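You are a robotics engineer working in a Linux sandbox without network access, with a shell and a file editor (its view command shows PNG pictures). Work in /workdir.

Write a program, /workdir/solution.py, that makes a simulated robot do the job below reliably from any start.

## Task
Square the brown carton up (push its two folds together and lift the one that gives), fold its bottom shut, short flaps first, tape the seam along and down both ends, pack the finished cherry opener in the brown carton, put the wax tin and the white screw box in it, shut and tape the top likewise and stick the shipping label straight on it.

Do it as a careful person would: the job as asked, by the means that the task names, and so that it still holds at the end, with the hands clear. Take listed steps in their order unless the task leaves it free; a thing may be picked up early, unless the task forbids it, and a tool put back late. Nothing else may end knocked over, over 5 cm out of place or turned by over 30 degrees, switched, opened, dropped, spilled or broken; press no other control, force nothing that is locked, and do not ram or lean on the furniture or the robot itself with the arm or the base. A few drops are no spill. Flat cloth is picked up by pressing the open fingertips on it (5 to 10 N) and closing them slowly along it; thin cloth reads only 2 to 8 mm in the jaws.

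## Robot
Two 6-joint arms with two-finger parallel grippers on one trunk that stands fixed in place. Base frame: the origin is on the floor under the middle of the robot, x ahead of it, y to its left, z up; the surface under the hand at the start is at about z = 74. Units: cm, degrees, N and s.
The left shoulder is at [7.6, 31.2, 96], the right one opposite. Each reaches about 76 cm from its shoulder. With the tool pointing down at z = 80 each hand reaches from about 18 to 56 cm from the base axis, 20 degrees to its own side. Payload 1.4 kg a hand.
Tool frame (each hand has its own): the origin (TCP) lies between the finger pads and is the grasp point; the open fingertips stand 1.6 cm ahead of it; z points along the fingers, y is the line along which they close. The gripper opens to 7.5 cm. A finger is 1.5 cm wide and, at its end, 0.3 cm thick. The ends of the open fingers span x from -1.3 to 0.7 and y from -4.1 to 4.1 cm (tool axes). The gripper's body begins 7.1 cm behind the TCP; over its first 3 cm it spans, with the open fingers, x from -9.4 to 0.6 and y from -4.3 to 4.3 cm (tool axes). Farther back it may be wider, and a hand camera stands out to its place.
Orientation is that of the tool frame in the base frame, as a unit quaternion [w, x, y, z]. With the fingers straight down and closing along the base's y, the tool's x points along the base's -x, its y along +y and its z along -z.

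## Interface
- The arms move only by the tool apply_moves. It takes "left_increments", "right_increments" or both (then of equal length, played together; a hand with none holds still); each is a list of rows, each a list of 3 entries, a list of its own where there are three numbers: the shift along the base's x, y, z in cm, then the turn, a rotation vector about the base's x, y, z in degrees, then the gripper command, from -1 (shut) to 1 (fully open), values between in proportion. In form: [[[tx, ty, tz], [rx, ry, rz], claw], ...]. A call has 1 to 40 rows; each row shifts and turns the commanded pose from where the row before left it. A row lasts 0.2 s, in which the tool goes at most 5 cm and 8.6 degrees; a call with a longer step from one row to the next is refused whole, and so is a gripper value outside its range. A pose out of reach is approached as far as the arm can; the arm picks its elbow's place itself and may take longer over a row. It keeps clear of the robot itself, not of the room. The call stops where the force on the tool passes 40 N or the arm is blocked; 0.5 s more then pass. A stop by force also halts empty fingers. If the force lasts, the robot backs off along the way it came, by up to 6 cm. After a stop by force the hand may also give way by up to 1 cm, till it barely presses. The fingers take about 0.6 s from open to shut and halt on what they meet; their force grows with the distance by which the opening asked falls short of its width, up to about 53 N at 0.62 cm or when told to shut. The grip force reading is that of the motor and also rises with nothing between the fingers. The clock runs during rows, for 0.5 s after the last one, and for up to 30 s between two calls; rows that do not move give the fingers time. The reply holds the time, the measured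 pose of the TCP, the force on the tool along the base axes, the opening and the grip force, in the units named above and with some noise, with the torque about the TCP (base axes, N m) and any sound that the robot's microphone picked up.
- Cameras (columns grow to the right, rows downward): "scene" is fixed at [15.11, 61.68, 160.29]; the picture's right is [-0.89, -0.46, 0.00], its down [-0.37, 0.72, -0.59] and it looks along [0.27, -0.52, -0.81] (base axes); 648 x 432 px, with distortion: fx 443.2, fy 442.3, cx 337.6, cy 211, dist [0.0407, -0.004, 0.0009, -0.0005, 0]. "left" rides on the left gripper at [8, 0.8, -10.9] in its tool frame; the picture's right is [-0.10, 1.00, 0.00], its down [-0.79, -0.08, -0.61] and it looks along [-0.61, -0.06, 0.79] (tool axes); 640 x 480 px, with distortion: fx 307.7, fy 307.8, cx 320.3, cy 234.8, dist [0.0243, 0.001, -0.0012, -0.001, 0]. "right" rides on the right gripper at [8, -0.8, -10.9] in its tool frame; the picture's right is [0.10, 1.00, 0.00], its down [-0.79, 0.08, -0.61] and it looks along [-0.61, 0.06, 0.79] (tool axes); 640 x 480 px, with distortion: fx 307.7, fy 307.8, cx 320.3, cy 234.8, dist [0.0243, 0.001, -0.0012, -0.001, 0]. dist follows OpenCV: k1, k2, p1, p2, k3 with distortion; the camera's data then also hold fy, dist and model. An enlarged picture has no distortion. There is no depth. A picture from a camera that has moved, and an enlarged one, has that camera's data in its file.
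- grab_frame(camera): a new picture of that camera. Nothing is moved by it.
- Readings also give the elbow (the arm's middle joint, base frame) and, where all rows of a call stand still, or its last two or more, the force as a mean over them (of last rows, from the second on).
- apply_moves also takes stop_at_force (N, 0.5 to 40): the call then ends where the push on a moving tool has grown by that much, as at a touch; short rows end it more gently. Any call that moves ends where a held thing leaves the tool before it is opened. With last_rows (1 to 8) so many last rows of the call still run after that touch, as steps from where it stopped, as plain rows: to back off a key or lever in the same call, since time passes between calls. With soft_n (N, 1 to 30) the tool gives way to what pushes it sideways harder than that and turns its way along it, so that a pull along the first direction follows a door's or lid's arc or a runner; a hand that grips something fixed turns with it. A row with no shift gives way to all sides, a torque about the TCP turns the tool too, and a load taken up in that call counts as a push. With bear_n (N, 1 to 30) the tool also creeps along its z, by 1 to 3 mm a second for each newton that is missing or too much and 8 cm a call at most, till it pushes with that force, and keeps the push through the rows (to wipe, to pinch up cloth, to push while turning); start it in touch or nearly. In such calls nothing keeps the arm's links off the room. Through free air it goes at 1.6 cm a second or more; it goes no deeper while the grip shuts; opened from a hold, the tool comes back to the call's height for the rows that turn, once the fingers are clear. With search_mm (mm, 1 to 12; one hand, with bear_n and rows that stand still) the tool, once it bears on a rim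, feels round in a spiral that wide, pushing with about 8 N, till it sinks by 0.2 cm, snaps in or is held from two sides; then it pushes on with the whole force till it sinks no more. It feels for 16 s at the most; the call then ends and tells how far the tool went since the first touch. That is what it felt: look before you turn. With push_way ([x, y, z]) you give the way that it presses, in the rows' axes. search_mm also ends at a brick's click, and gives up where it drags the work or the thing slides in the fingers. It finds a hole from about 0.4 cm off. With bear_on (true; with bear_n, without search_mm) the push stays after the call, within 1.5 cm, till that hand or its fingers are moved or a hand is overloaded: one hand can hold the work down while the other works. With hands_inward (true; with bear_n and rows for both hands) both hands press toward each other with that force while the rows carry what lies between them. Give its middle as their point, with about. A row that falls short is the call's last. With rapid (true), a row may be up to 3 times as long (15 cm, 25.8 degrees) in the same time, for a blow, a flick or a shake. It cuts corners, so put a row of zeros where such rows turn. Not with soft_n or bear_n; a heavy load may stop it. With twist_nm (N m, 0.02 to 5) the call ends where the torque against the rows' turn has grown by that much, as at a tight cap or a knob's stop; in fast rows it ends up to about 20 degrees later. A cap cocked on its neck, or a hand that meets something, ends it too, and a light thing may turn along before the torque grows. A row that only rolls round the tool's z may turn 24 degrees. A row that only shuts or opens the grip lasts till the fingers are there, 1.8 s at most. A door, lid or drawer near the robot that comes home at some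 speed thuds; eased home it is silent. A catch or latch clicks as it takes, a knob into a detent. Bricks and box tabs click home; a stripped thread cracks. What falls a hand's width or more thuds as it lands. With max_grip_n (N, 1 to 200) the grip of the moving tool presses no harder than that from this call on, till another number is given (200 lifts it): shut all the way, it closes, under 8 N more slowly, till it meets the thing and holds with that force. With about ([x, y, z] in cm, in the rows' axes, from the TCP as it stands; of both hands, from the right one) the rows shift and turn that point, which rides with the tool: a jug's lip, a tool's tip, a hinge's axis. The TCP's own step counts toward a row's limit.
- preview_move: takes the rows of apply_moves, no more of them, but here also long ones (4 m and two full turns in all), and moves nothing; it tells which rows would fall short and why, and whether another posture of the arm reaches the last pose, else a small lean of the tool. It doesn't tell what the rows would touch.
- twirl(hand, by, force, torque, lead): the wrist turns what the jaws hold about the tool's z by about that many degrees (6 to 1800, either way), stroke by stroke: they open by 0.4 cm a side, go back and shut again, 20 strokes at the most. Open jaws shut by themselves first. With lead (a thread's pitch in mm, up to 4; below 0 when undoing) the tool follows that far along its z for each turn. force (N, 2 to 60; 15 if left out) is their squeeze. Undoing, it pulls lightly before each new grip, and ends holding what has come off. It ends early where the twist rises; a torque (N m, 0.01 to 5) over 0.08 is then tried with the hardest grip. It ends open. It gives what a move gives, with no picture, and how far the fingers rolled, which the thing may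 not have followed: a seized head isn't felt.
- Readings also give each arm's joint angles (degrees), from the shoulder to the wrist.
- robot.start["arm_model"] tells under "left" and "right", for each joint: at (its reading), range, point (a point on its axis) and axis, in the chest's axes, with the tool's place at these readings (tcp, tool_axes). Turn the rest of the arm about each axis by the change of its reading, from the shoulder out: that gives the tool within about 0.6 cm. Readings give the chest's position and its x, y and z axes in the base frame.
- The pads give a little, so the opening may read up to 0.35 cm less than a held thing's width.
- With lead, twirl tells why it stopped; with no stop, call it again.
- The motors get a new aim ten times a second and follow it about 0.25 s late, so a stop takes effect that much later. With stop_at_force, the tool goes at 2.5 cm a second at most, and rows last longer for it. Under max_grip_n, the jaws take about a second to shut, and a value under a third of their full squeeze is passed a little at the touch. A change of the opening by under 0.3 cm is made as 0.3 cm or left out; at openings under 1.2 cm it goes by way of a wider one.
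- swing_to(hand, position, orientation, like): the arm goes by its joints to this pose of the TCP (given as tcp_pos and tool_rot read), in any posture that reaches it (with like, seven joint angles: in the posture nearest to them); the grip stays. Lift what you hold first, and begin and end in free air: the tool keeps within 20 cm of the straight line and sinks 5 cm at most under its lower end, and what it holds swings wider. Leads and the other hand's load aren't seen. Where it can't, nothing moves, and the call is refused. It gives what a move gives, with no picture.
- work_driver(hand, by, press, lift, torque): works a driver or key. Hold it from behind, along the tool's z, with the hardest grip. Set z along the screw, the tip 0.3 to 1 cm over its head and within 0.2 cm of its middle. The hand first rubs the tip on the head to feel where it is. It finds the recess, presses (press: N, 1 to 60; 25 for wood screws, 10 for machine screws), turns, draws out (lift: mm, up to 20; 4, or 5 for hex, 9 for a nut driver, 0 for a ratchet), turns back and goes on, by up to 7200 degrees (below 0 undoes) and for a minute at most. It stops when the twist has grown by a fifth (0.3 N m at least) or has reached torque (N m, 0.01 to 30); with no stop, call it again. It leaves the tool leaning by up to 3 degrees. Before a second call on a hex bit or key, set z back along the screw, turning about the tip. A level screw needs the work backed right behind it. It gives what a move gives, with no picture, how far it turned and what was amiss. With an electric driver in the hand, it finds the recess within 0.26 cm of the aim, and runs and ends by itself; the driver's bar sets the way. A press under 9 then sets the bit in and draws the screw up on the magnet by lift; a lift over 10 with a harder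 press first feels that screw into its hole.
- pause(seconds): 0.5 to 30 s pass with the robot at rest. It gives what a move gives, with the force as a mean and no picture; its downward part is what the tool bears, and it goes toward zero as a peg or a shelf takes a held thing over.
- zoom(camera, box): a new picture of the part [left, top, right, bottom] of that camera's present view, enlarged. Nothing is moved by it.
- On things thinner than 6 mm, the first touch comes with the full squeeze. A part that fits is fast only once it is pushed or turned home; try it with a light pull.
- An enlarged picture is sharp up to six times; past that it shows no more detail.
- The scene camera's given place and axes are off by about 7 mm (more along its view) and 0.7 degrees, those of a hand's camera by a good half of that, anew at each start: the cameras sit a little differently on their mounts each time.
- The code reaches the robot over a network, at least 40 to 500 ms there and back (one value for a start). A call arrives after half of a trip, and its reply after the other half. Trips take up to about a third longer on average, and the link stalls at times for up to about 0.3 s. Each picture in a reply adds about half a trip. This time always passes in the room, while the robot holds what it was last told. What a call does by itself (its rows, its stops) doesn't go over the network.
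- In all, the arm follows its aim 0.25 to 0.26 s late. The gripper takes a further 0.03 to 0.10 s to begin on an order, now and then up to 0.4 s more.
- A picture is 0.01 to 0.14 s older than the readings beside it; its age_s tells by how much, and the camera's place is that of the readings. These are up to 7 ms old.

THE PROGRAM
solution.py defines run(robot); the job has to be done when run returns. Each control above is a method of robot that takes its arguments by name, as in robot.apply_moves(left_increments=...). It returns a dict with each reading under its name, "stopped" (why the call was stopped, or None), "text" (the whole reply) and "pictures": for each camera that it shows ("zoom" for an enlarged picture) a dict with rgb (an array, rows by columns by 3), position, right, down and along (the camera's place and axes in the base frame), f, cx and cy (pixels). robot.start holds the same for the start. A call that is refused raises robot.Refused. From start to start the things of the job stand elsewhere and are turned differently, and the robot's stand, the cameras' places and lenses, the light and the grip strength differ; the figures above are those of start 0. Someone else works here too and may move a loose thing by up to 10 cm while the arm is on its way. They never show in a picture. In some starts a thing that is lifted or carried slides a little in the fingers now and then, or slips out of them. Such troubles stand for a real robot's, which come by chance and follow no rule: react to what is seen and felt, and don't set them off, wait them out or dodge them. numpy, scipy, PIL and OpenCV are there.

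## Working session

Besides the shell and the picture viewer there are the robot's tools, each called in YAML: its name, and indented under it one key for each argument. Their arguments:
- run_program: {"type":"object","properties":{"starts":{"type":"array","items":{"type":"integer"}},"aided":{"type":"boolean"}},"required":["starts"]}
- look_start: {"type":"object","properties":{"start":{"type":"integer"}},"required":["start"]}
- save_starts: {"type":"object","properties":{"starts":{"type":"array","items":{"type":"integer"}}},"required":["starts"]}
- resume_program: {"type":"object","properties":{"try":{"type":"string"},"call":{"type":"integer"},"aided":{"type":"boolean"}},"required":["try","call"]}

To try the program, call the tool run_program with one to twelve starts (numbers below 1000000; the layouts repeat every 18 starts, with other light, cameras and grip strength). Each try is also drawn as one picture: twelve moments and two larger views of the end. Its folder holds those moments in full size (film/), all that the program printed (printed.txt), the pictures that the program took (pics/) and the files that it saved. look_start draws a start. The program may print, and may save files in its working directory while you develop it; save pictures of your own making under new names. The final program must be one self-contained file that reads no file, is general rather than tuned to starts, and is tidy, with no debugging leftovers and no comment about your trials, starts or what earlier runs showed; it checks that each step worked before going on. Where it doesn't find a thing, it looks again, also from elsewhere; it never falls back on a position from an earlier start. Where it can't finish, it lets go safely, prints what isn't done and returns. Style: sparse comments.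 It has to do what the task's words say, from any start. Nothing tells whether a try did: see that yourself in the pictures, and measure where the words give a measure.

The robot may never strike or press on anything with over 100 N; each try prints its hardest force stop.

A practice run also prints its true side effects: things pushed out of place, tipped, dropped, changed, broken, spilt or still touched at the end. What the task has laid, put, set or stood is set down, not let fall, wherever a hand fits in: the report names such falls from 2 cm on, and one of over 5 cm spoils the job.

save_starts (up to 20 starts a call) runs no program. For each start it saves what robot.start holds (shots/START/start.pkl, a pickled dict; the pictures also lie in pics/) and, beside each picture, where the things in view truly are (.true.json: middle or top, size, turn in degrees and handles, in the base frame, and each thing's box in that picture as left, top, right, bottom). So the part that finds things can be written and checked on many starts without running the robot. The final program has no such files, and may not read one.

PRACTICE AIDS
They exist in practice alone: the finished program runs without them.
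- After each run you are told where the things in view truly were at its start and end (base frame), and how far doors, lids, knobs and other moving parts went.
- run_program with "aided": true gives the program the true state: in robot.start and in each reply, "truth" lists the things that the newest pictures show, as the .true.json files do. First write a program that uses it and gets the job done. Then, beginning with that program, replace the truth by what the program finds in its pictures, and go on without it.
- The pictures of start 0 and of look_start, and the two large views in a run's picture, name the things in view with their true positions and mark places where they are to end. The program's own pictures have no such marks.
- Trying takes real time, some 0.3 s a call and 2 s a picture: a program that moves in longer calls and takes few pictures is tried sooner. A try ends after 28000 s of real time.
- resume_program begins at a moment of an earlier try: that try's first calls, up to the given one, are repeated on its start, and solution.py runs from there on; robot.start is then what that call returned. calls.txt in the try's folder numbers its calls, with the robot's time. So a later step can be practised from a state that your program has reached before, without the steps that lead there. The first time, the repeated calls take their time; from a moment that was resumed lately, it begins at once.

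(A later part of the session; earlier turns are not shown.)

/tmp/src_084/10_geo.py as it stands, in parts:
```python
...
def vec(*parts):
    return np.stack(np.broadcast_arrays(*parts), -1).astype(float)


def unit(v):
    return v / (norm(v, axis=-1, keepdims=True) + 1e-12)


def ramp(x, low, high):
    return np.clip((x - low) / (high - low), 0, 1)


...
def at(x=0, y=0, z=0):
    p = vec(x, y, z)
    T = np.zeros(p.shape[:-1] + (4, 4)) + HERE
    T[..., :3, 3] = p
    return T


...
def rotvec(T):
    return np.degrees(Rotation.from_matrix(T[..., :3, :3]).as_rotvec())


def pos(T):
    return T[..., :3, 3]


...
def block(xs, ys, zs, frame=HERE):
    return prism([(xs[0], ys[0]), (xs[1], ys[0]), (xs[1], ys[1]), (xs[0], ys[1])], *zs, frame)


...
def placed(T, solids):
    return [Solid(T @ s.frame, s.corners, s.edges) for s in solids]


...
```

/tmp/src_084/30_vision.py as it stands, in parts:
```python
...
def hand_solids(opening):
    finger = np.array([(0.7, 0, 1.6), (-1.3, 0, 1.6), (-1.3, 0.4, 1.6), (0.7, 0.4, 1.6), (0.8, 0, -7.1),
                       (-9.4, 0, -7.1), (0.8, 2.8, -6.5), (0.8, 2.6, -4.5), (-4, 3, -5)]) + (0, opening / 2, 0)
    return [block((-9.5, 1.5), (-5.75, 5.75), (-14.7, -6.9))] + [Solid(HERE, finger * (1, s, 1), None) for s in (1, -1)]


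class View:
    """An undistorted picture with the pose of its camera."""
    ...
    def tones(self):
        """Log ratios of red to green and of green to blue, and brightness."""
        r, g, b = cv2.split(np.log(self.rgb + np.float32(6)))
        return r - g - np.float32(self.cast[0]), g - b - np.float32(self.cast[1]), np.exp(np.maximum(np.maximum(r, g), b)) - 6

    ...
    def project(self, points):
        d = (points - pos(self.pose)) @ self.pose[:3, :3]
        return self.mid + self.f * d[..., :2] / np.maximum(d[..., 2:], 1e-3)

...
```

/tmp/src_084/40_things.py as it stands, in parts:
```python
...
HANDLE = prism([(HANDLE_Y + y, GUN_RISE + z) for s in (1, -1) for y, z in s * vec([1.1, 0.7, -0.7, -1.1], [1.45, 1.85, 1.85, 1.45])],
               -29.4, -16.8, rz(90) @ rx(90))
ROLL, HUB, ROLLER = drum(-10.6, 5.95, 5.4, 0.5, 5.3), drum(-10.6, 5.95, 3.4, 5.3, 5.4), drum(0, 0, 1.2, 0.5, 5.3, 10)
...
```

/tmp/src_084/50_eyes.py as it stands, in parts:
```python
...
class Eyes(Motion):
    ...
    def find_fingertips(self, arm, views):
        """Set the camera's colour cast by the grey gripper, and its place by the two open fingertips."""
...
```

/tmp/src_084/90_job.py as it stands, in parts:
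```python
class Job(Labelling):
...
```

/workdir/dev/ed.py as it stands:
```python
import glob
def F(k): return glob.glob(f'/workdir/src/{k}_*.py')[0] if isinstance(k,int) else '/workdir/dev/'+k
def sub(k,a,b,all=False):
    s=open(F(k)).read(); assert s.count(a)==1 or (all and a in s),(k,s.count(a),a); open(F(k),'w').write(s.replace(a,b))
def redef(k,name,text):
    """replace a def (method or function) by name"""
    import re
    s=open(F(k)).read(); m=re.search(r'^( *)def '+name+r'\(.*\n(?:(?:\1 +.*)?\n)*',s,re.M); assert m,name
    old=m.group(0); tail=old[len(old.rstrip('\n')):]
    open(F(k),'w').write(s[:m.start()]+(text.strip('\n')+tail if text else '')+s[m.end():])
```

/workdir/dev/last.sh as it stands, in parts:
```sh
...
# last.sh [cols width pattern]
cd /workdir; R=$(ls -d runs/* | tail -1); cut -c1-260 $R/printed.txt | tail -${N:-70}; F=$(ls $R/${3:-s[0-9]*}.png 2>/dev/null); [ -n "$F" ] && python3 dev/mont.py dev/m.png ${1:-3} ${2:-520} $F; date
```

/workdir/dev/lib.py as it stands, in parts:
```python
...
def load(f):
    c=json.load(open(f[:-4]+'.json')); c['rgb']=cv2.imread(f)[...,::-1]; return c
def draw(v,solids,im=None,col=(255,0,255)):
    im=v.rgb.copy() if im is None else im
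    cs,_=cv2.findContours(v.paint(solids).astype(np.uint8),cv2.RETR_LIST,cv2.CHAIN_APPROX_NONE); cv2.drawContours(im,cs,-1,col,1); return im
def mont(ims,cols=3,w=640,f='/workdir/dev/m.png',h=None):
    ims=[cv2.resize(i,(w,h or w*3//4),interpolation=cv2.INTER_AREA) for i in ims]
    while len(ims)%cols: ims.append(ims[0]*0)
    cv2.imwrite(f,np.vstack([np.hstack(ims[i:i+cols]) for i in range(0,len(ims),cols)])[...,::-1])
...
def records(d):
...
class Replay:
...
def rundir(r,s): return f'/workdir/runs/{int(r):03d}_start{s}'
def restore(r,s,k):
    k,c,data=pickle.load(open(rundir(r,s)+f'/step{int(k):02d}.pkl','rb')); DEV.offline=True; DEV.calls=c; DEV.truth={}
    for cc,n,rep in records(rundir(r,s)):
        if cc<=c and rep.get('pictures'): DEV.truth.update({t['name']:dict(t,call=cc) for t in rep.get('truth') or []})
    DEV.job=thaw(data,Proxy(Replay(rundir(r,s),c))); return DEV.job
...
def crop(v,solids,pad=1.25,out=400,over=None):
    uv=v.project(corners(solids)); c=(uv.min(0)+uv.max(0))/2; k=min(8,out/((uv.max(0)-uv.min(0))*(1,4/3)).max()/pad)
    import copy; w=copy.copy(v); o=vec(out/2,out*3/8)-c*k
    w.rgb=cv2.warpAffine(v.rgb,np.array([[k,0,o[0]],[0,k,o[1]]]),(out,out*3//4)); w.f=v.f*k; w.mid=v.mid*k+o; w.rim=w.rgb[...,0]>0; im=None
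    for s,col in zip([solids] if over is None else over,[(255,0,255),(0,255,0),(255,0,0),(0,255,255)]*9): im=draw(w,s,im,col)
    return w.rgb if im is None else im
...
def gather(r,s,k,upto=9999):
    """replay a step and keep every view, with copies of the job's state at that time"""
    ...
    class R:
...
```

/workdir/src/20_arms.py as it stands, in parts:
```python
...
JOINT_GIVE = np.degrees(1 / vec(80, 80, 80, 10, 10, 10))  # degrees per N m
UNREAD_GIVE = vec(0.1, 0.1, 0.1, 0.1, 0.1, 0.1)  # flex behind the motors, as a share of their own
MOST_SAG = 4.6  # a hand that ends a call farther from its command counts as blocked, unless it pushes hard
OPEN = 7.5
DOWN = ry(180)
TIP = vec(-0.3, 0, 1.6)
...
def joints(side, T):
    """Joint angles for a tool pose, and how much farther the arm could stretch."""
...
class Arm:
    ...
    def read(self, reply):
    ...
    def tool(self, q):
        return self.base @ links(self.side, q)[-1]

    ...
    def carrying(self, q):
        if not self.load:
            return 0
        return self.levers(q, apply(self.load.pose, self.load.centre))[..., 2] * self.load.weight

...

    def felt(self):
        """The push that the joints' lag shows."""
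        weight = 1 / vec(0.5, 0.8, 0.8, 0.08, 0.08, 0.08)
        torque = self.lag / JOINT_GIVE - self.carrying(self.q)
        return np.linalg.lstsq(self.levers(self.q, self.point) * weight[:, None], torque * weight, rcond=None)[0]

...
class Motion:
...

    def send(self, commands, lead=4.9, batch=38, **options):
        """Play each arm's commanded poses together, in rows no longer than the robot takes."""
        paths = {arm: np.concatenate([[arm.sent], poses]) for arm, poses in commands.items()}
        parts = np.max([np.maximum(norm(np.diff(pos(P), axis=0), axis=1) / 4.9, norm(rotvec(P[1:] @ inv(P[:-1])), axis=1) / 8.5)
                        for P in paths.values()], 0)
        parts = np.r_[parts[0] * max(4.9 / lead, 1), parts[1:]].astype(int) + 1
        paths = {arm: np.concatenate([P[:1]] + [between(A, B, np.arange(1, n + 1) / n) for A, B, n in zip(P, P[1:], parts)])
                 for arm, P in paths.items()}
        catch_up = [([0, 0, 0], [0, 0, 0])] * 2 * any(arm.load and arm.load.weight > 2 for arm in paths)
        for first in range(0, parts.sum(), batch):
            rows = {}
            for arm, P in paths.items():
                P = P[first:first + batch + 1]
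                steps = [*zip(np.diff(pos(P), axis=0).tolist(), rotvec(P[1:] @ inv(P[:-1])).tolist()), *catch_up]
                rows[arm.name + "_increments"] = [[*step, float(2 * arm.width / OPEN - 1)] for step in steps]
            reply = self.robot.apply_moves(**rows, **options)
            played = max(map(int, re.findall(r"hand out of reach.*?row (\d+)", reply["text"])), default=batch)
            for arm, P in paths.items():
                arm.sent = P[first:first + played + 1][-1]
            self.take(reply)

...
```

```bash
cd /workdir && grep -n "def restore" -A8 dev/lib.py dev/hooks.py | cut -c1-220; cat > dev/t2.py <<'EOF'
exec(open('/workdir/dev/lib.py').read())
import glob,pickle
np.set_printoptions(precision=1,linewidth=200)
for d in sorted(glob.glob('/workdir/runs/08[349]_*')):
    if not os.path.exists(d+'/step02.pkl'): continue
    st=pickle.load(open(d+'/step02.pkl','rb')); 
    if d.endswith('083_start0'): print(type(st[0]),[type(x) for x in st])
    r,s=re.findall(r'(\d+)_start(\d+)',d)[0]; j=restore(r,s,2); G=inv(j.G)
    last=None; R=[]
    for c,n,rep in records(d):
        if 'sent' not in rep or 'left_tcp_pos' not in rep: continue
        for i,a in enumerate(j.arms):
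            S=rep['sent'][i]; h=a.name
            if n=='apply_moves' and last is not None and norm(S-last['sent'][i])>1e-3:
                a.sent=S; a.read(rep); e=pos(S)-pos(G@a.pose); e1=pos(S-a.read_pose)
                if rep['stopped']: e=e-.5*e1*1.1
                if norm(e)>3.5: R.append((-norm(e),f"{c}{h[0]}{'B' if rep['stopped'] else ''}:{norm(e):.1f} F{norm(rep[h+'_force']):.0f}"))
        last=rep
    print(d[-10:],' | '.join([r[1] for r in sorted(R) if 'B' in r[1]][:3]+[r[1] for r in sorted(R) if 'B' not in r[1] and int(r[1].split('F')[1])<5][:7]))
EOF
dev/py dev/t2.py 2>&1 | tail -22
```

```text
dev/lib.py:49:def restore(r,s,k):
dev/lib.py-50-    k,c,data=pickle.load(open(rundir(r,s)+f'/step{int(k):02d}.pkl','rb')); DEV.offline=True; DEV.calls=c; DEV.truth={}
dev/lib.py-51-    for cc,n,rep in records(rundir(r,s)):
dev/lib.py-52-        if cc<=c and rep.get('pictures'): DEV.truth.update({t['name']:dict(t,call=cc) for t in rep.get('truth') or []})
dev/lib.py-53-    DEV.job=thaw(data,Proxy(Replay(rundir(r,s),c))); return DEV.job
dev/lib.py-54-hooks()
dev/lib.py-55-def crop(v,solids,pad=1.25,out=400,over=None):
dev/lib.py-56-    uv=v.project(corners(solids)); c=(uv.min(0)+uv.max(0))/2; k=min(8,out/((uv.max(0)-uv.min(0))*(1,4/3)).max()/pad)
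dev/lib.py-57-    import copy; w=copy.copy(v); o=vec(out/2,out*3/8)-c*k
<class 'int'> [<class 'int'>, <class 'int'>, <class 'bytes'>]
083_start0 385lB:17.7 F3 | 606rB:6.0 F1 | 626r:6.4 F1 | 604r:6.3 F1 | 612r:6.2 F4 | 244r:6.2 F4 | 625r:6.1 F1 | 623r:6.1 F3 | 594r:6.0 F2
083_start1 222r:6.2 F4 | 224r:6.1 F2 | 225r:6.0 F2 | 186l:5.7 F3 | 184l:5.7 F1 | 201l:5.6 F3 | 248l:5.3 F2
083_start5 189rB:11.5 F4 | 171rB:10.8 F3 | 204rB:10.7 F2 | 160l:5.8 F2 | 176l:5.7 F2 | 209l:5.3 F2 | 230l:5.2 F2 | 221l:5.2 F1 | 224l:5.2 F1 | 193l:4.1 F2
083_start7 221r:6.9 F3 | 233r:6.3 F4 | 203r:5.8 F4 | 216r:5.8 F3 | 180l:5.8 F2 | 184l:5.6 F4 | 182l:5.6 F4
084_start2 239l:6.6 F1 | 650r:5.3 F4 | 649r:5.2 F3 | 610l:5.2 F2 | 623l:5.2 F4 | 611l:5.2 F2 | 594l:4.9 F2
084_start3 557lB:6.3 F1 | 534lB:6.2 F1 | 513lB:6.2 F1 | 556l:6.9 F3 | 189l:6.8 F4 | 190l:6.8 F3 | 510l:6.7 F2 | 187l:6.6 F4 | 554l:6.6 F2 | 532l:6.6 F2
084_start4 602r:5.6 F3 | 617r:5.6 F0 | 621r:5.5 F1 | 616r:5.5 F1 | 615r:5.4 F3 | 620r:5.4 F1 | 632r:5.3 F1
084_start5 221r:6.3 F4 | 220r:6.2 F4 | 175l:5.6 F3 | 174l:5.6 F3 | 173l:5.5 F2 | 176l:5.4 F3 | 179l:5.4 F4
084_start6 508rB:6.7 F1 | 525rB:6.6 F1 | 557rB:6.6 F1 | 550r:7.4 F4 | 512r:7.2 F3 | 199r:7.1 F4 | 538r:7.0 F3 | 227r:6.7 F3 | 210r:6.6 F3 | 211r:6.6 F3
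084_start7 326r:7.2 F4 | 325r:6.7 F3 | 696r:6.7 F2 | 695r:6.7 F3 | 323r:6.6 F4 | 693r:6.6 F2 | 680r:6.3 F1
89_start10 192lB:8.0 F3 | 196lB:8.0 F3 | 200lB:7.9 F4 | 201l:7.7 F4 | 205l:7.6 F3 | 188l:7.6 F3 | 197l:7.5 F3 | 183l:7.2 F3 | 166l:6.5 F4 | 112r:4.8 F2
89_start11 565l:5.6 F3 | 117r:5.6 F3 | 553l:5.2 F4 | 554l:5.1 F4 | 552l:5.1 F4 | 118r:5.0 F3 | 194l:4.7 F4
89_start12 582r:4.8 F4 | 603r:4.7 F1 | 585r:4.7 F1 | 134r:4.7 F4 | 598r:4.6 F2 | 599r:4.6 F2 | 212l:4.6 F3
89_start13 480r:5.6 F2 | 482r:5.5 F3 | 477r:5.5 F3 | 130r:5.4 F2 | 483r:5.3 F3 | 135r:5.3 F3 | 481r:5.3 F3
089_start8 203l:5.3 F4 | 185l:5.3 F3 | 186l:5.3 F4 | 190l:5.2 F4 | 544l:5.1 F2 | 538l:5.1 F1 | 539l:5.1 F1
```

```bash
cd /workdir && grep -l "blocked" runs/0[4-8]*/printed.txt | tr '\n' ' '; cat > dev/t2.py <<'EOF'
exec(open('/workdir/dev/lib.py').read())
import glob,pickle
np.set_printoptions(precision=1,linewidth=200)
for d in sorted(glob.glob('/workdir/runs/0[4-8]*')):
    P=sorted(glob.glob(d+'/step*.pkl'))
    if not P or 'blocked' not in open(d+'/printed.txt').read() or '084_' in d or '089_' in d: continue
    r,s=re.findall(r'(\d+)_start(\d+)',d)[0]
    try: j=restore(r,s,P[-1][-6:-4]); G=inv(j.G)
    except Exception as e: print(d,repr(e)[:60]); continue
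    R=[]
    for c,n,rep in records(d):
        if 'sent' not in rep or 'blocked' not in (rep.get('stopped') or ''): continue
        for i,a in enumerate(j.arms):
            S=rep['sent'][i]; h=a.name
            if h in rep['stopped']:
                a.sent=S; a.read(rep); R.append(f"{c}{h[0]} true {norm(pos(S)-pos(G@a.pose)):.1f} read {norm(pos(S-a.read_pose)):.1f} F{norm(rep[h+'_force']):.0f} o{a.opening}")
    print(d[-11:],' | '.join(R[:4]))
EOF
dev/py dev/t2.py 2>&1 | tail -22
```

```text
runs/053_start9/printed.txt runs/065_start14/printed.txt runs/066_start14/printed.txt runs/068_start14/printed.txt runs/070_start14/printed.txt runs/083_start0/printed.txt runs/084_start3/printed.txt runs/084_start6/printed.txt runs/089_start10/printed.txt 065_start14 200l true 9.7 read 7.2 F2 o2.18 | 201l true 8.3 read 5.9 F2 o2.18
066_start14 204l true 8.3 read 5.9 F2 o2.18 | 205l true 9.8 read 7.4 F1 o2.18
068_start14 316l true 13.8 read 11.1 F1 o2.18 | 317l true 8.3 read 6.0 F1 o2.18 | 320l true 14.2 read 11.5 F1 o2.18 | 321l true 8.0 read 5.8 F1 o2.18
070_start14 204l true 13.7 read 10.8 F3 o2.18 | 223l true 13.5 read 10.6 F3 o2.18
/083_start0 606r true 10.7 read 8.6 F1 o2.19
```

```bash
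cd /workdir && cat > /tmp/e.py <<'EOF'
exec(open('/workdir/dev/ed.py').read())
sub(20,'''MOST_SAG = 4.6  # a hand that ends a call farther from its command counts as blocked, unless it pushes hard
''','''MOST_SAG = 4.6
MOST_DROOP = 7.0  # a hand that truly ends a call much farther from its command counts as blocked, unless it pushes hard
''')
sub(20,'lead=4.9, batch=38','lead=4.9, batch=37')
sub(20,'''        catch_up = [([0, 0, 0], [0, 0, 0])] * 2 * any(arm.load and arm.load.weight > 2 for arm in paths)
''','''        laden = any(arm.load and arm.load.weight > 2 for arm in paths)
''')
sub(20,'''                steps = [*zip(np.diff(pos(P), axis=0).tolist(), rotvec(P[1:] @ inv(P[:-1])).tolist()), *catch_up]
''','''                if laden:
                    P = np.array([*P, *[arm.overshoot(P[-1])] * 2, P[-1]])
                steps = zip(np.diff(pos(P), axis=0).tolist(), rotvec(P[1:] @ inv(P[:-1])).tolist())
''')
sub(20,'''    def felt(self):''','''    def overshoot(self, command):
        """Where to dwell before a call's last row, so that the laden hand ends it within MOST_DROOP."""
        q = joints(self.side, command)[0] + self.offset
        droop = pos(command - self.tool(q - self.carrying(q) * JOINT_GIVE * (1 + UNREAD_GIVE)))
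        return at(*unit(droop) * np.clip(1.5 * (norm(droop) - MOST_DROOP), 0, 4)) @ command

    def felt(self):''')
EOF
python3 /tmp/e.py; sed -n 1,48p dev/lib.py | cut -c1-240; sed -n 55,80p dev/lib.py | cut -c1-240; cat src/30_vision.py
```

```text
import glob,pickle,json,sys,time,os
for _f in sorted(glob.glob('/workdir/src/[0-9]*.py')): exec(compile(open(_f).read(),_f,'exec'))
time.sleep=lambda t: None
np.set_printoptions(precision=2,suppress=True,linewidth=200)
def load(f):
    c=json.load(open(f[:-4]+'.json')); c['rgb']=cv2.imread(f)[...,::-1]; return c
def draw(v,solids,im=None,col=(255,0,255)):
    im=v.rgb.copy() if im is None else im
    cs,_=cv2.findContours(v.paint(solids).astype(np.uint8),cv2.RETR_LIST,cv2.CHAIN_APPROX_NONE); cv2.drawContours(im,cs,-1,col,1); return im
def mont(ims,cols=3,w=640,f='/workdir/dev/m.png',h=None):
    ims=[cv2.resize(i,(w,h or w*3//4),interpolation=cv2.INTER_AREA) for i in ims]
    while len(ims)%cols: ims.append(ims[0]*0)
    cv2.imwrite(f,np.vstack([np.hstack(ims[i:i+cols]) for i in range(0,len(ims),cols)])[...,::-1])
def layout(k):
    T={}
    for s in (k,k+18):
        for f in glob.glob(f'/workdir/shots/{s}/pics/*.true.json'):
            for t in json.load(open(f))['things']: T.setdefault(t['name'],t)
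    if os.path.exists(f'/workdir/dev/truth{k}.json'):
        for n,t in json.load(open(f'/workdir/dev/truth{k}.json')).items(): T.setdefault(n,t)
    return T
def hooks():
    for f in ('hooks.py','probes.py'):
        if os.path.exists('/workdir/dev/'+f): exec(compile(open('/workdir/dev/'+f).read(),f,'exec'),globals())
def records(d):
    R=[]; f=open(d+'/rec.pkl','rb')
    while True:
        try: c,n,r=pickle.load(f)
        except Exception: break
        if n=='sent': R[-1][2]['sent']=r
        else: R.append((c,n,r))
    files=sorted(glob.glob(d+'/pics/*.png'),key=lambda f:int(os.path.basename(f).split('_')[0])); P=[p for c,n,r in R[1:] for p in r['pictures'].values()]
    for p,f in zip(P,files[len(files)-len(P):]): p['file']=f
    return R
class Replay:
    Refused=KeyError
    def __init__(s,d,call=0): R=records(d); s.start=R[0][2]; s.R=[r for r in R[1:] if r[0]>call]; s.last=s.start
    def apply_moves(s,**k):
        if not s.R: raise SystemExit
        if s.R[0][1] in('apply_moves','pause','swing_to'): s.last=s.R.pop(0)[2]; return s.last
        return dict(s.last,stopped=None)
    pause=swing_to=apply_moves
    def grab_frame(s,camera,**k):
        while s.R and s.R[0][1] in('apply_moves','pause','swing_to'): DEV.job.take(dict(s.apply_moves(),stopped=None))
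        if not s.R: raise SystemExit
        c,n,r=s.R.pop(0); DEV.calls=c-1
        return dict(r,pictures={n:dict(p,rgb=cv2.imread(p['file'])[...,::-1]) for n,p in r['pictures'].items()})
def rundir(r,s): return f'/workdir/runs/{int(r):03d}_start{s}'
def crop(v,solids,pad=1.25,out=400,over=None):
    uv=v.project(corners(solids)); c=(uv.min(0)+uv.max(0))/2; k=min(8,out/((uv.max(0)-uv.min(0))*(1,4/3)).max()/pad)
    import copy; w=copy.copy(v); o=vec(out/2,out*3/8)-c*k
    w.rgb=cv2.warpAffine(v.rgb,np.array([[k,0,o[0]],[0,k,o[1]]]),(out,out*3//4)); w.f=v.f*k; w.mid=v.mid*k+o; w.rim=w.rgb[...,0]>0; im=None
    for s,col in zip([solids] if over is None else over,[(255,0,255),(0,255,0),(255,0,0),(0,255,255)]*9): im=draw(w,s,im,col)
    return w.rgb if im is None else im
def visible(v,solids): return (sample(v.hidden,v.project(corners(solids)),1.)==0).mean()
def cal(s): return thaw(open(f'/tmp/cal{s}.pkl','rb').read(),None)
STARTS=(0,1,2,3,4,5,7,10,11,13,15,16)
def gather(r,s,k,upto=9999):
    """replay a step and keep every view, with copies of the job's state at that time"""
    import copy
    global say
    j=restore(r,s,k); V={}; old=Job.snap; keep=say; say=lambda *a: None
    def snap(s,a):
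        v=old(s,a); V[DEV.calls]=v; v.place=dict(s.place); v.state=None if s.state is None else s.state.copy(); v.turns=s.turns; v.loads=[(a.pose,a.load) for a in s.arms]; v.truth=dict(DEV.truth)
        if DEV.calls>=upto: raise SystemExit
        return v
    Job.snap=snap
    try: j.work(k)
    except SystemExit: pass
    Job.snap=old; say=keep; return j,V
def rectify(v,T,xs,ys,k=20,step=2):
    X,Y=np.meshgrid(np.arange(*xs,1/k),np.arange(ys[1],ys[0],-1/k)); im=sample(v.rgb,v.project(apply(T,vec(X,Y,0)))).astype(np.uint8).copy()
    for x in range(xs[0],xs[1],step):
        for y in range(ys[0],ys[1],step): cv2.circle(im,((x-xs[0])*k,(ys[1]-y)*k),2 if x%10==0 and y%10==0 else 1,(255,255,0) if x*y==0 else (255,0,0),-1)
# ---------------------------------------------------------------- pictures

def hand_solids(opening):
    finger = np.array([(0.7, 0, 1.6), (-1.3, 0, 1.6), (-1.3, 0.4, 1.6), (0.7, 0.4, 1.6), (0.8, 0, -7.1),
                       (-9.4, 0, -7.1), (0.8, 2.8, -6.5), (0.8, 2.6, -4.5), (-4, 3, -5)]) + (0, opening / 2, 0)
    return [block((-9.5, 1.5), (-5.75, 5.75), (-14.7, -6.9))] + [Solid(HERE, finger * (1, s, 1), None) for s in (1, -1)]


class View:
    """An undistorted picture with the pose of its camera."""

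    def __init__(self, picture, cast=(0, 0)):
        self.f, self.mid, self.cast = picture["f"], vec(picture["cx"], picture["cy"]), cast
        ideal = np.array([[self.f, 0, self.mid[0]], [0, self.f, self.mid[1]], [0, 0, 1]])
        lens = ideal.copy()
        lens[1, 1] = picture.get("fy", self.f)
        height, width = picture["rgb"].shape[:2]
        u, v = cv2.initUndistortRectifyMap(lens, np.array(picture.get("dist", [0.0] * 5)), None, ideal, (width, height), cv2.CV_32F)
        rgb = cv2.remap(np.ascontiguousarray(picture["rgb"]), u, v, cv2.INTER_LINEAR, borderMode=cv2.BORDER_REPLICATE)
        self.rgb = cv2.GaussianBlur(rgb, (0, 0), 0.8)
        self.size = vec(width, height)
        self.hidden = self.rim = (u < 0) | (v < 0) | (u > width - 1) | (v > height - 1)
        ahead = unit(vec(*picture["along"]))
        down = unit(np.cross(ahead, picture["right"]))
        self.pose = at(*picture["position"])
        self.pose[:3, :3] = vec(np.cross(down, ahead), down, ahead)

    def tones(self):
        """Log ratios of red to green and of green to blue, and brightness."""
        r, g, b = cv2.split(np.log(self.rgb + np.float32(6)))
        return r - g - np.float32(self.cast[0]), g - b - np.float32(self.cast[1]), np.exp(np.maximum(np.maximum(r, g), b)) - 6

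    def edges(self):
        light = np.log(self.rgb[..., 0] + np.float32(20))
        return ramp(cv2.morphologyEx(light, cv2.MORPH_GRADIENT, np.ones((5, 5))), 0.12, 0.24)

    def project(self, points):
        d = (points - pos(self.pose)) @ self.pose[:3, :3]
        return self.mid + self.f * d[..., :2] / np.maximum(d[..., 2:], 1e-3)

    def ray(self, uv):
        xy = (uv - self.mid) / self.f
        return along(self.pose, vec(xy[..., 0], xy[..., 1], 1))

    def paint(self, solids, grow=0):
        mask = np.zeros(self.rim.shape, np.uint8)
        for solid in solids:
            points = corners([solid])
            depth = (points - pos(self.pose)) @ self.pose[:3, 2] - 1
            ahead, behind = points[depth > 0], points[depth <= 0]
            if len(ahead):
                share = depth[depth > 0][:, None] / (depth[depth > 0][:, None] - depth[depth <= 0])
                cuts = ahead[:, None] + (behind - ahead[:, None]) * share[..., None]
                uv = self.project(np.vstack([ahead, cuts.reshape(-1, 3)]))
                cv2.fillConvexPoly(mask, cv2.convexHull(np.round(uv * 8).astype(np.int32)), 1, shift=3)
        return (cv2.dilate(mask, np.ones((2 * grow + 1,) * 2, np.uint8)) if grow else mask) > 0

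    def paint_balls(self, centres, radii):
        mask = np.zeros(self.rim.shape, np.uint8)
        depths = (centres - pos(self.pose)) @ self.pose[:3, 2]
        for uv, radius, depth in zip(self.project(centres), radii, depths):
            if depth > radius:
                cv2.circle(mask, (int(uv[0]), int(uv[1])), int(self.f * radius / depth) + 4, 1, -1)
        return mask > 0


def sample(image, uv, outside=0.0):
    places = np.clip(uv, -9, 9999).astype(np.float32).reshape(-1, uv.shape[-2], 2)
    got = cv2.remap(np.asarray(image, np.float32), places, None, cv2.INTER_LINEAR, borderValue=outside)
    return got.reshape(uv.shape[:-1] + image.shape[2:])


def shown(views, colour, points):
    """For each point, how well the views that see it agree with a colour, and how many do see it."""
    total, count = 0, 0
    for view in views:
        uv = view.project(points)
        seen = sample(view.hidden, uv, 1.0) == 0
        total, count = total + seen * sample(colour(*view.tones()), uv), count + seen
    return total / np.maximum(count, 1), count


def outline(view, solids, pitch=6):
    """Points on the solids' common silhouette, as corner pairs and shares between them, with outward normals."""
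    points = corners(solids)
    firsts = np.cumsum([0] + [len(s.corners) for s in solids])
    edges = np.vstack([s.edges + k for s, k in zip(solids, firsts)])
    span = norm(np.diff(view.project(points)[edges], axis=1)[:, 0], axis=1)
    count = np.clip(np.round(span / pitch), span > 2.5, 80).astype(int)
    pairs = np.repeat(edges, count, axis=0)
    share = np.concatenate([(np.arange(n) + 0.5) / max(n, 1) for n in count])[:, None]
    a, b = points[pairs[:, 0]], points[pairs[:, 1]]
    marks = a + (b - a) * share
    uv = view.project(marks)
    normal = unit((view.project(marks + (b - a) * 1e-3) - uv)[:, ::-1] * (1, -1))
    if not len(uv):
        return pairs, share, normal
    one, other = sample(view.paint(solids), np.array([uv + 1.5 * normal, uv - 1.5 * normal]))
    keep = (np.abs(one - other) > 0.7) & ((marks - pos(view.pose)) @ view.pose[:3, 2] > 3)
    keep &= np.all((uv > 6) & (uv < view.size - 7), axis=1)
    return pairs[keep], share[keep], (normal * np.sign(other - one)[:, None])[keep]


def find_edges(view, score, uv, normal, reach):
    """How far along each normal the thing ends in the picture, whether it does, and whether that could be seen."""
    steps = np.arange(-reach - 4, reach + 5)
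    lines = uv[:, None] + normal[:, None] * steps[:, None]
    inside, hidden = sample(score, lines) / 255, sample(view.hidden, lines, 1.0) > 0
    k = np.arange(4, len(steps) - 4)
    drop = (inside[:, k - 2] + inside[:, k - 3] - inside[:, k + 2] - inside[:, k + 3]) / 2
    drop[hidden[:, k - 4] | hidden[:, k] | hidden[:, k + 4]] = 0
    change = norm(np.gradient(sample(view.rgb, lines), axis=1), axis=2)
    sharp = change[:, k] / (change[:, k] + 15)
    best = np.argmax((drop > 0.4) * (drop + sharp) * (1 - 0.35 * np.abs(steps[k]) / reach), axis=1)
    rows = np.arange(len(uv))
    near = k[best][:, None] + np.arange(-2, 3)
    weight = change[rows[:, None], near] ** 2 + 1e-6
    return (steps[near] * weight).sum(1) / weight.sum(1), drop[rows, best] > 0.4, ~hidden[:, reach:reach + 9].any(1)


def fit(views, model, guess, spread, reaches=(24, 14, 8, 4, 3), start=None):
    """Fit a model's silhouettes to pictures; model(x) gives solids by their colour and may move the cameras.

    Returns the parameters and the share of the visible outline that matches."""
    guess, spread = np.array(guess, float), np.array(spread, float)
    x = np.array(guess if start is None else start, float)
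    free = np.flatnonzero(spread)
    scores = [(view, colour, (255 * colour(*view.tones())).astype(np.uint8)) for view in views for colour in model(x)]

    def seen(x):
        points = {colour: corners(solids) for colour, solids in model(x).items()}
        return [view.project(points[colour][pairs[:, 0]] * (1 - share) + points[colour][pairs[:, 1]] * share)
                for (view, colour, _), (pairs, share, _) in zip(scores, marks)]

    def across(x):
        return np.concatenate([(uv * mark[2]).sum(1) for uv, mark in zip(seen(x), marks)])

    for reach in reaches:
        parts = model(x)
        marks = [outline(view, parts[colour]) for view, colour, _ in scores]
        found = [find_edges(view, score, uv, mark[2], reach)
                 for (view, _, score), uv, mark in zip(scores, seen(x), marks) if len(uv)]
        if not found:
            return x, 0.0
        gap, good, clear = (np.concatenate(part) for part in zip(*found))
        now = across(x)
        slope = np.column_stack([across(x + np.eye(len(x))[i] * spread[i] * 0.01) - now for i in free]) * 100
        step = np.zeros(len(free))
        for scale in (reach, reach / 2, reach / 4, reach / 4):
            weight = good / (1 + ((gap - slope @ step) / scale) ** 2) / (2 + reach / 2) ** 2
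            step = np.linalg.solve(slope.T @ (slope * weight[:, None]) + np.eye(len(free)),
                                   slope.T @ (weight * gap) - (x - guess)[free] / spread[free])
        x[free] += step * spread[free]
    size = norm(np.ptp(corners(sum(model(x).values(), [])), axis=0))
    return x, np.sum(good & (np.abs(gap - slope @ step) < 0.7 * reach)) / max(clear.sum(), 2 * size)


def search(views, colour, solids, height, xs, ys, yaws, taken=(), count=3, cell=0.5):
    """The likeliest places (x, y, yaw) of a shape whose section at this height has a colour."""
    X, Y = np.meshgrid(np.arange(*xs, cell), np.arange(*ys, cell))
    score, seen = shown(views, colour, vec(X, Y, height))
    for solid in taken:
        score[distance(vec(X, Y, np.c_[[0.5, 3]][..., None] + TABLE), solid).min(0) < 0.7] = 0
    plan = ((score - 0.4) * (seen > 0)).astype(np.float32)
    half = int(norm(corners(solids)[:, :2], axis=1).max() / cell) + 5
    matches = []
    for angle in yaws:
        shape = np.zeros((2 * half + 1,) * 2, np.float32)
        for solid in placed(rz(angle), solids):
            cv2.fillConvexPoly(shape, cv2.convexHull(np.round(corners([solid])[:, :2] / cell + half).astype(np.int32)), 1)
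        ring = cv2.dilate(shape, np.ones((9, 9), np.uint8)) - cv2.dilate(shape, np.ones((3, 3), np.uint8))
        matches.append(cv2.filter2D(plan, -1, shape / shape.sum() - 0.7 * ring / ring.sum(), borderType=cv2.BORDER_CONSTANT))
    best, angles = np.max(matches, 0), np.argmax(matches, 0)
    places = []
    for _ in range(count):
        k = best.argmax()
        places.append(vec(X.flat[k], Y.flat[k], yaws[angles.flat[k]]))
        best[np.hypot(X - X.flat[k], Y - Y.flat[k]) < 4] = -9
    return places
```

```bash
cd /workdir && cat > dev/t2.py <<'EOF'
exec(open('/workdir/dev/lib.py').read())
j,V=gather(89,9,0,56)
pickle.dump(None,open('/tmp/none','wb'))
for a in j.arms: print(a.offset,pos(a.base),pos(a.camera))
print(sorted(V))
ims=[]
for c in [k for k in sorted(V) if V[k].arm is j.right and k<37][:6]+[38,40,44,46,48,56]:
    v=V[c]; im=draw(v,placed(j.place['gun'],[HANDLE,HUB,ROLL])); im=draw(v,j.room['carton'],im,(0,255,0)); cv2.putText(im,str(c),(10,40),0,1.3,(255,255,0),3); ims.append(im)
mont(ims,4,400)
EOF
dev/py dev/t2.py 2>&1 | tail
```

```text
[ 0.   0.2 -0.4 -0.5 -1.   3.3] [ 0.   0.6 -0.2] [  8.    0.9 -11.2]
[ 0.3 -2.5  0.9  1.9 -1.5 -1. ] [-0.  -0.6 -0.1] [ 6.8  0.  -9.5]
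[4, 6, 8, 10, 12, 14, 16, 18, 21, 23, 25, 27, 29, 31, 33, 35, 38, 40, 42, 44, 46, 48, 50, 52, 55, 56]
```

View /workdir/dev/m.png

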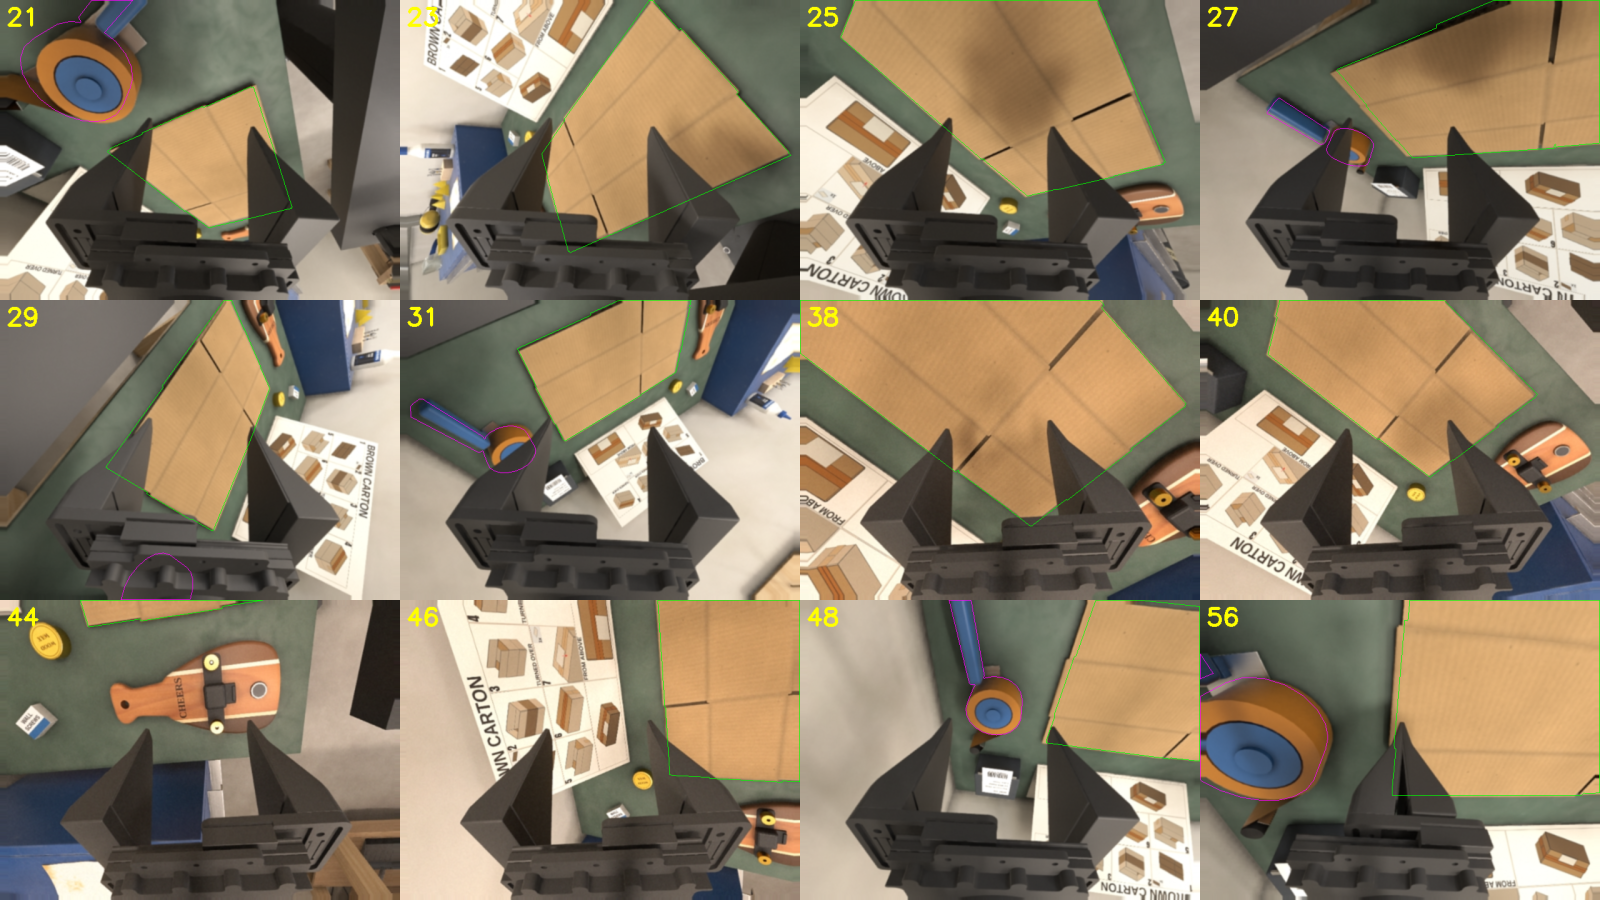

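```bash
cd /workdir && cat > dev/tipcheck.py <<'EOF'
exec(open('/workdir/dev/lib.py').read())
ims=[]
for r,s in [(83,0),(83,1)]+[(84,k) for k in range(2,8)]+[(89,k) for k in range(8,14)]:
    R=records(rundir(r,s)); j=Job(Replay(rundir(r,s)))
    out=[]
    for a in j.arms:
        P=[rep['pictures'][a.name] for c,n,rep in R[1:] if a.name in rep['pictures']][:8]
        V=[View(dict(p,rgb=cv2.imread(p['file'])[...,::-1]),a.cast) for p in P]
        j.orient=lambda v: None; was=pos(a.camera).copy(); V[0].pose=a.camera; uv0=V[0].project(vec(.35,[-4,4],1.6)).astype(int)
        j.find_fingertips(a,V); out.append(pos(a.camera)-was)
        V[0].pose=a.camera; uv=V[0].project(vec(.35,[-4,4],1.6))
        light=np.sort([v.rgb.max(2) for v in V],0)[-3:].mean(0)
        new=np.sort([v.rgb.max(2)*(1+2*np.hypot(*v.tones()[:2])) for v in V],0)[-3:].mean(0)
        if s in(9,4,12,8):
          for im in (light,np.mean([np.hypot(*v.tones()[:2])*v.rgb.max(2) for v in V],0)*8):
            for (u,v),p in zip(uv0,uv):
                x=cv2.cvtColor(cv2.resize(im[v-50:v+50,u-60:u+60].clip(0,255).astype(np.uint8),None,fx=2,fy=2),8); cv2.circle(x,tuple(((p-(u-60,v-50))*2).astype(int).tolist()),2,(255,0,0),-1); ims.append(x)
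    print(s,*out)
mont(ims,8,180,h=150)
EOF
dev/py dev/tipcheck.py 2>&1 | tail -20
```

```text
0 [ 0.1 -0.3 -0.1] [ 0.4 -0.2 -0. ]
1 [-0.7  0.5 -0.1] [ 0.2  0.1 -0. ]
2 [-0.3  0.7  0.8] [ 0.3 -0.4 -0.8]
3 [ 0.6  0.4 -0.1] [ 0.4  0.1 -0.3]
4 [ 0.6  0.4 -0.3] [-0.4  0.  -0.1]
5 [-0.3 -0.1 -0.4] [-0.3  0.4  0.5]
6 [-0.   0.   0.2] [ 0.  -0.1 -0.6]
7 [ 0.1  0.4 -0.6] [ 0.5 -0.1 -0.6]
8 [ 0.9  0.  -0.5] [-0.  -0.1 -0.5]
9 [ 0.2  0.2 -0.3] [-1.1  0.6  1.5]
10 [0. 0. 0.] [ 0.3  0.1 -0.7]
11 [ 0.4  0.4 -0.2] [ 0.1  0.  -0. ]
12 [ 1.   0.  -0.2] [-0.   0.1 -0.1]
13 [-0.2 -0.2 -0.1] [ 0.  -0.4 -0.3]
```

View /workdir/dev/m.png

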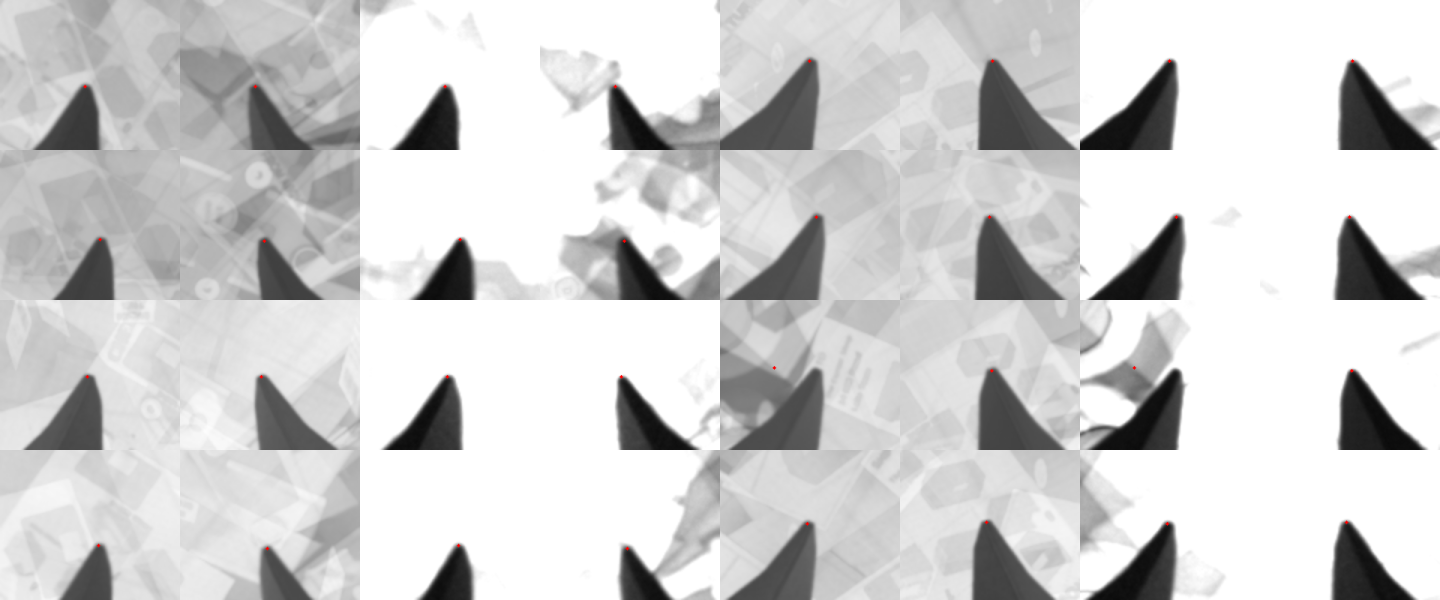

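```bash
cd /workdir && cat > dev/t2.py <<'EOF'
exec(open('/workdir/dev/lib.py').read())
D=[]
for r,s in [(83,0),(83,1)]+[(84,k) for k in range(2,8)]+[(89,k) for k in range(8,14)]:
    R=records(rundir(r,s)); j=Job(Replay(rundir(r,s)))
    for a in j.arms:
        P=[rep['pictures'][a.name] for c,n,rep in R[1:] if a.name in rep['pictures']][:8]
        V=[View(dict(p,rgb=cv2.imread(p['file'])[...,::-1]),a.cast) for p in P]
        j.orient=lambda v: None; was=a.camera.copy(); j.find_fingertips(a,V); V[0].pose=was
        D.append((s,a.name,V[0],np.sort([v.rgb.max(2) for v in V],0)[-3:].mean(0),a.camera))
pickle.dump([(s,n,v.__dict__,l,c) for s,n,v,l,c in D],open('/tmp/tips.pkl','wb'))
ims=[]
for s,n,v,light,cam in D[4:8]:
    v.pose=cam; v.rgb=cv2.cvtColor(light.astype(np.uint8),8)
    for k,p in enumerate(vec(.35,[4,-4],1.6)): ims.append(crop(v,[block((-1.5,1.5),(-1.5,1.5),(-2.5,.5),at(*p))],over=[hand_solids(7.5)[1:]]))
mont(ims,4,360)
EOF
dev/py dev/t2.py 2>&1 | tail -20
```

```text
(no output)
```

View /workdir/dev/m.png

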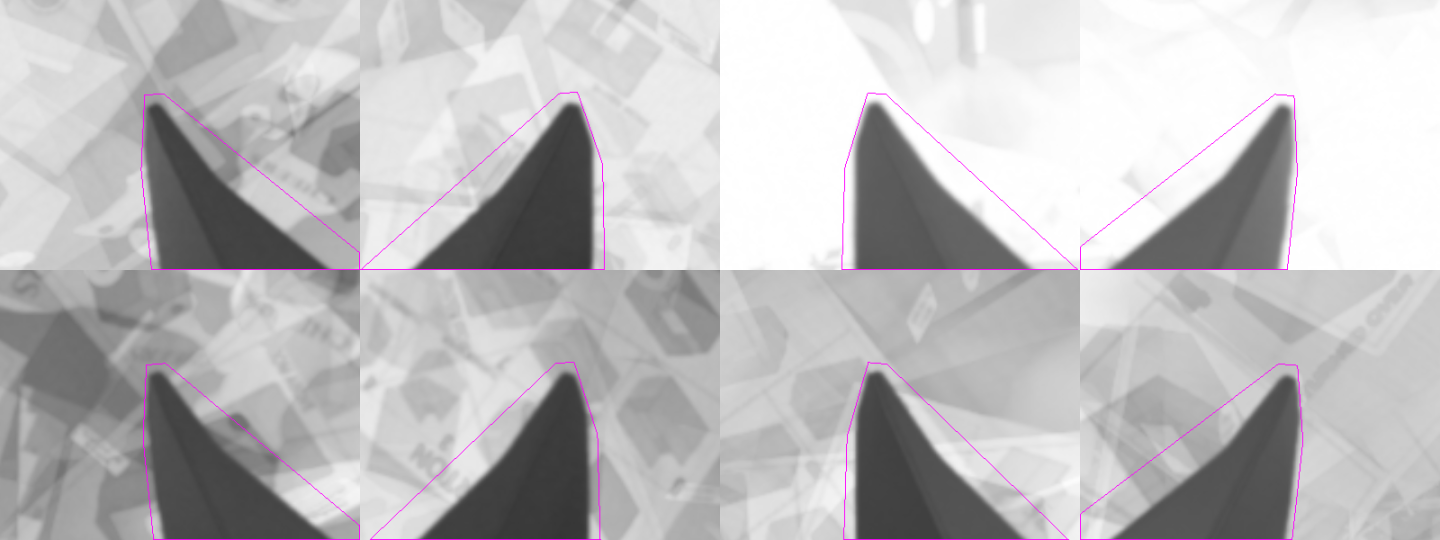

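```bash
cd /workdir && cat > dev/t2.py <<'EOF'
exec(open('/workdir/dev/lib.py').read())
D=pickle.load(open('/tmp/tips.pkl','rb'))
for poly,b in (([(14,15),(17,15),(21,30),(3,30)],7),([(14,15),(17,15),(21,30),(3,30)],5),([(13,15),(17,15),(22,30),(2,30)],7)):
  E=[]
  for s,n,d,light,cam in D:
    v=View.__new__(View); v.__dict__=dict(d); uv0=v.project(vec(.35,[-4,4],1.6)).astype(int); v.pose=cam; uv1=v.project(vec(.35,[-4,4],1.6))
    wedge=cv2.fillConvexPoly(np.zeros((31,31)),np.array(poly),1); K=cv2.blur(wedge,(b,b))-wedge; e=[]
    for (u,w),p,side in zip(uv0,uv1,(1,-1)):
        sc=cv2.filter2D(np.log(light+6),-1,K[:,::side])[w-50:w+50,u-60:u+60]; wt=ramp(sc/sc.max(),.9,1)
        q=np.array([(wt*x).sum()/wt.sum() for x in np.meshgrid(np.arange(-60,60),np.arange(-50,50))])+(u,w); e+=list(q-p)
        far=np.hypot(*np.meshgrid(np.arange(-60,60)+u-q[0],np.arange(-50,50)+w-q[1]))>10; e.append(sc[far].max()/sc.max())
    E.append(e)
  E=np.array(E); bad=np.abs(E).max(1)>3; print(poly,b,[(D[i][:2],E[i].round(1)) for i in np.flatnonzero(bad)])
  for k in (0,1): print(E[k::2][~bad[k::2]].mean(0),E[k::2][~bad[k::2]].std(0),E[k::2,2::3].max())
EOF
dev/py dev/t2.py 2>&1 | tail -20
```

```text
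[(14, 15), (17, 15), (21, 30), (3, 30)] 7 [((5, 'left'), array([-0.1, -3.2,  0.5,  0.5, -1.7,  0.6])), ((9, 'right'), array([26.8,  0.3,  0.2, -0.5, -2.9,  0.5])), ((10, 'left'), array([-0.9, 12.7,  0.5,  2.1, 12.3,  0.6])), ((13, 'right'), array([-0.7, -0.7,  0.5, -0.2, -3.4,  0.5]))]
[ 0.3 -1.6  0.5  0.7 -1.7  0.6] [0.2 0.4 0.  0.2 0.4 0. ] 0.6215450991207615
[-0.7 -1.6  0.6 -0.3 -1.8  0.5] [0.2 0.5 0.  0.2 0.4 0. ] 0.6007950192368497
[(14, 15), (17, 15), (21, 30), (3, 30)] 5 [((5, 'left'), array([-0.1, -3.2,  0.5,  0.5, -1.6,  0.5])), ((9, 'right'), array([26.8,  0.1,  0.2, -0.5, -2.9,  0.5])), ((10, 'left'), array([-1. , 12.7,  0.4,  2.1, 12.3,  0.6])), ((13, 'right'), array([-0.7, -0.8,  0.5, -0.2, -3.6,  0.5]))]
[ 0.3 -1.7  0.4  0.6 -1.7  0.5] [0.3 0.5 0.  0.2 0.4 0.1] 0.5945879866894723
[-0.7 -1.6  0.5 -0.3 -1.9  0.4] [0.2 0.5 0.  0.2 0.4 0. ] 0.5753450651086464
[(13, 15), (17, 15), (22, 30), (2, 30)] 7 [((9, 'right'), array([26.8,  1. ,  0.4, -0.5, -1.9,  0.5])), ((10, 'left'), array([-0.9, 13.7,  0.5,  2. , 13.1,  0.6]))]
[ 0.3 -0.8  0.5  0.6 -0.9  0.6] [0.2 0.6 0.  0.2 0.4 0. ] 0.6798902534800716
[-0.6 -0.7  0.6 -0.3 -1.   0.5] [0.2 0.5 0.  0.2 0.5 0. ] 0.6636339172600144
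```

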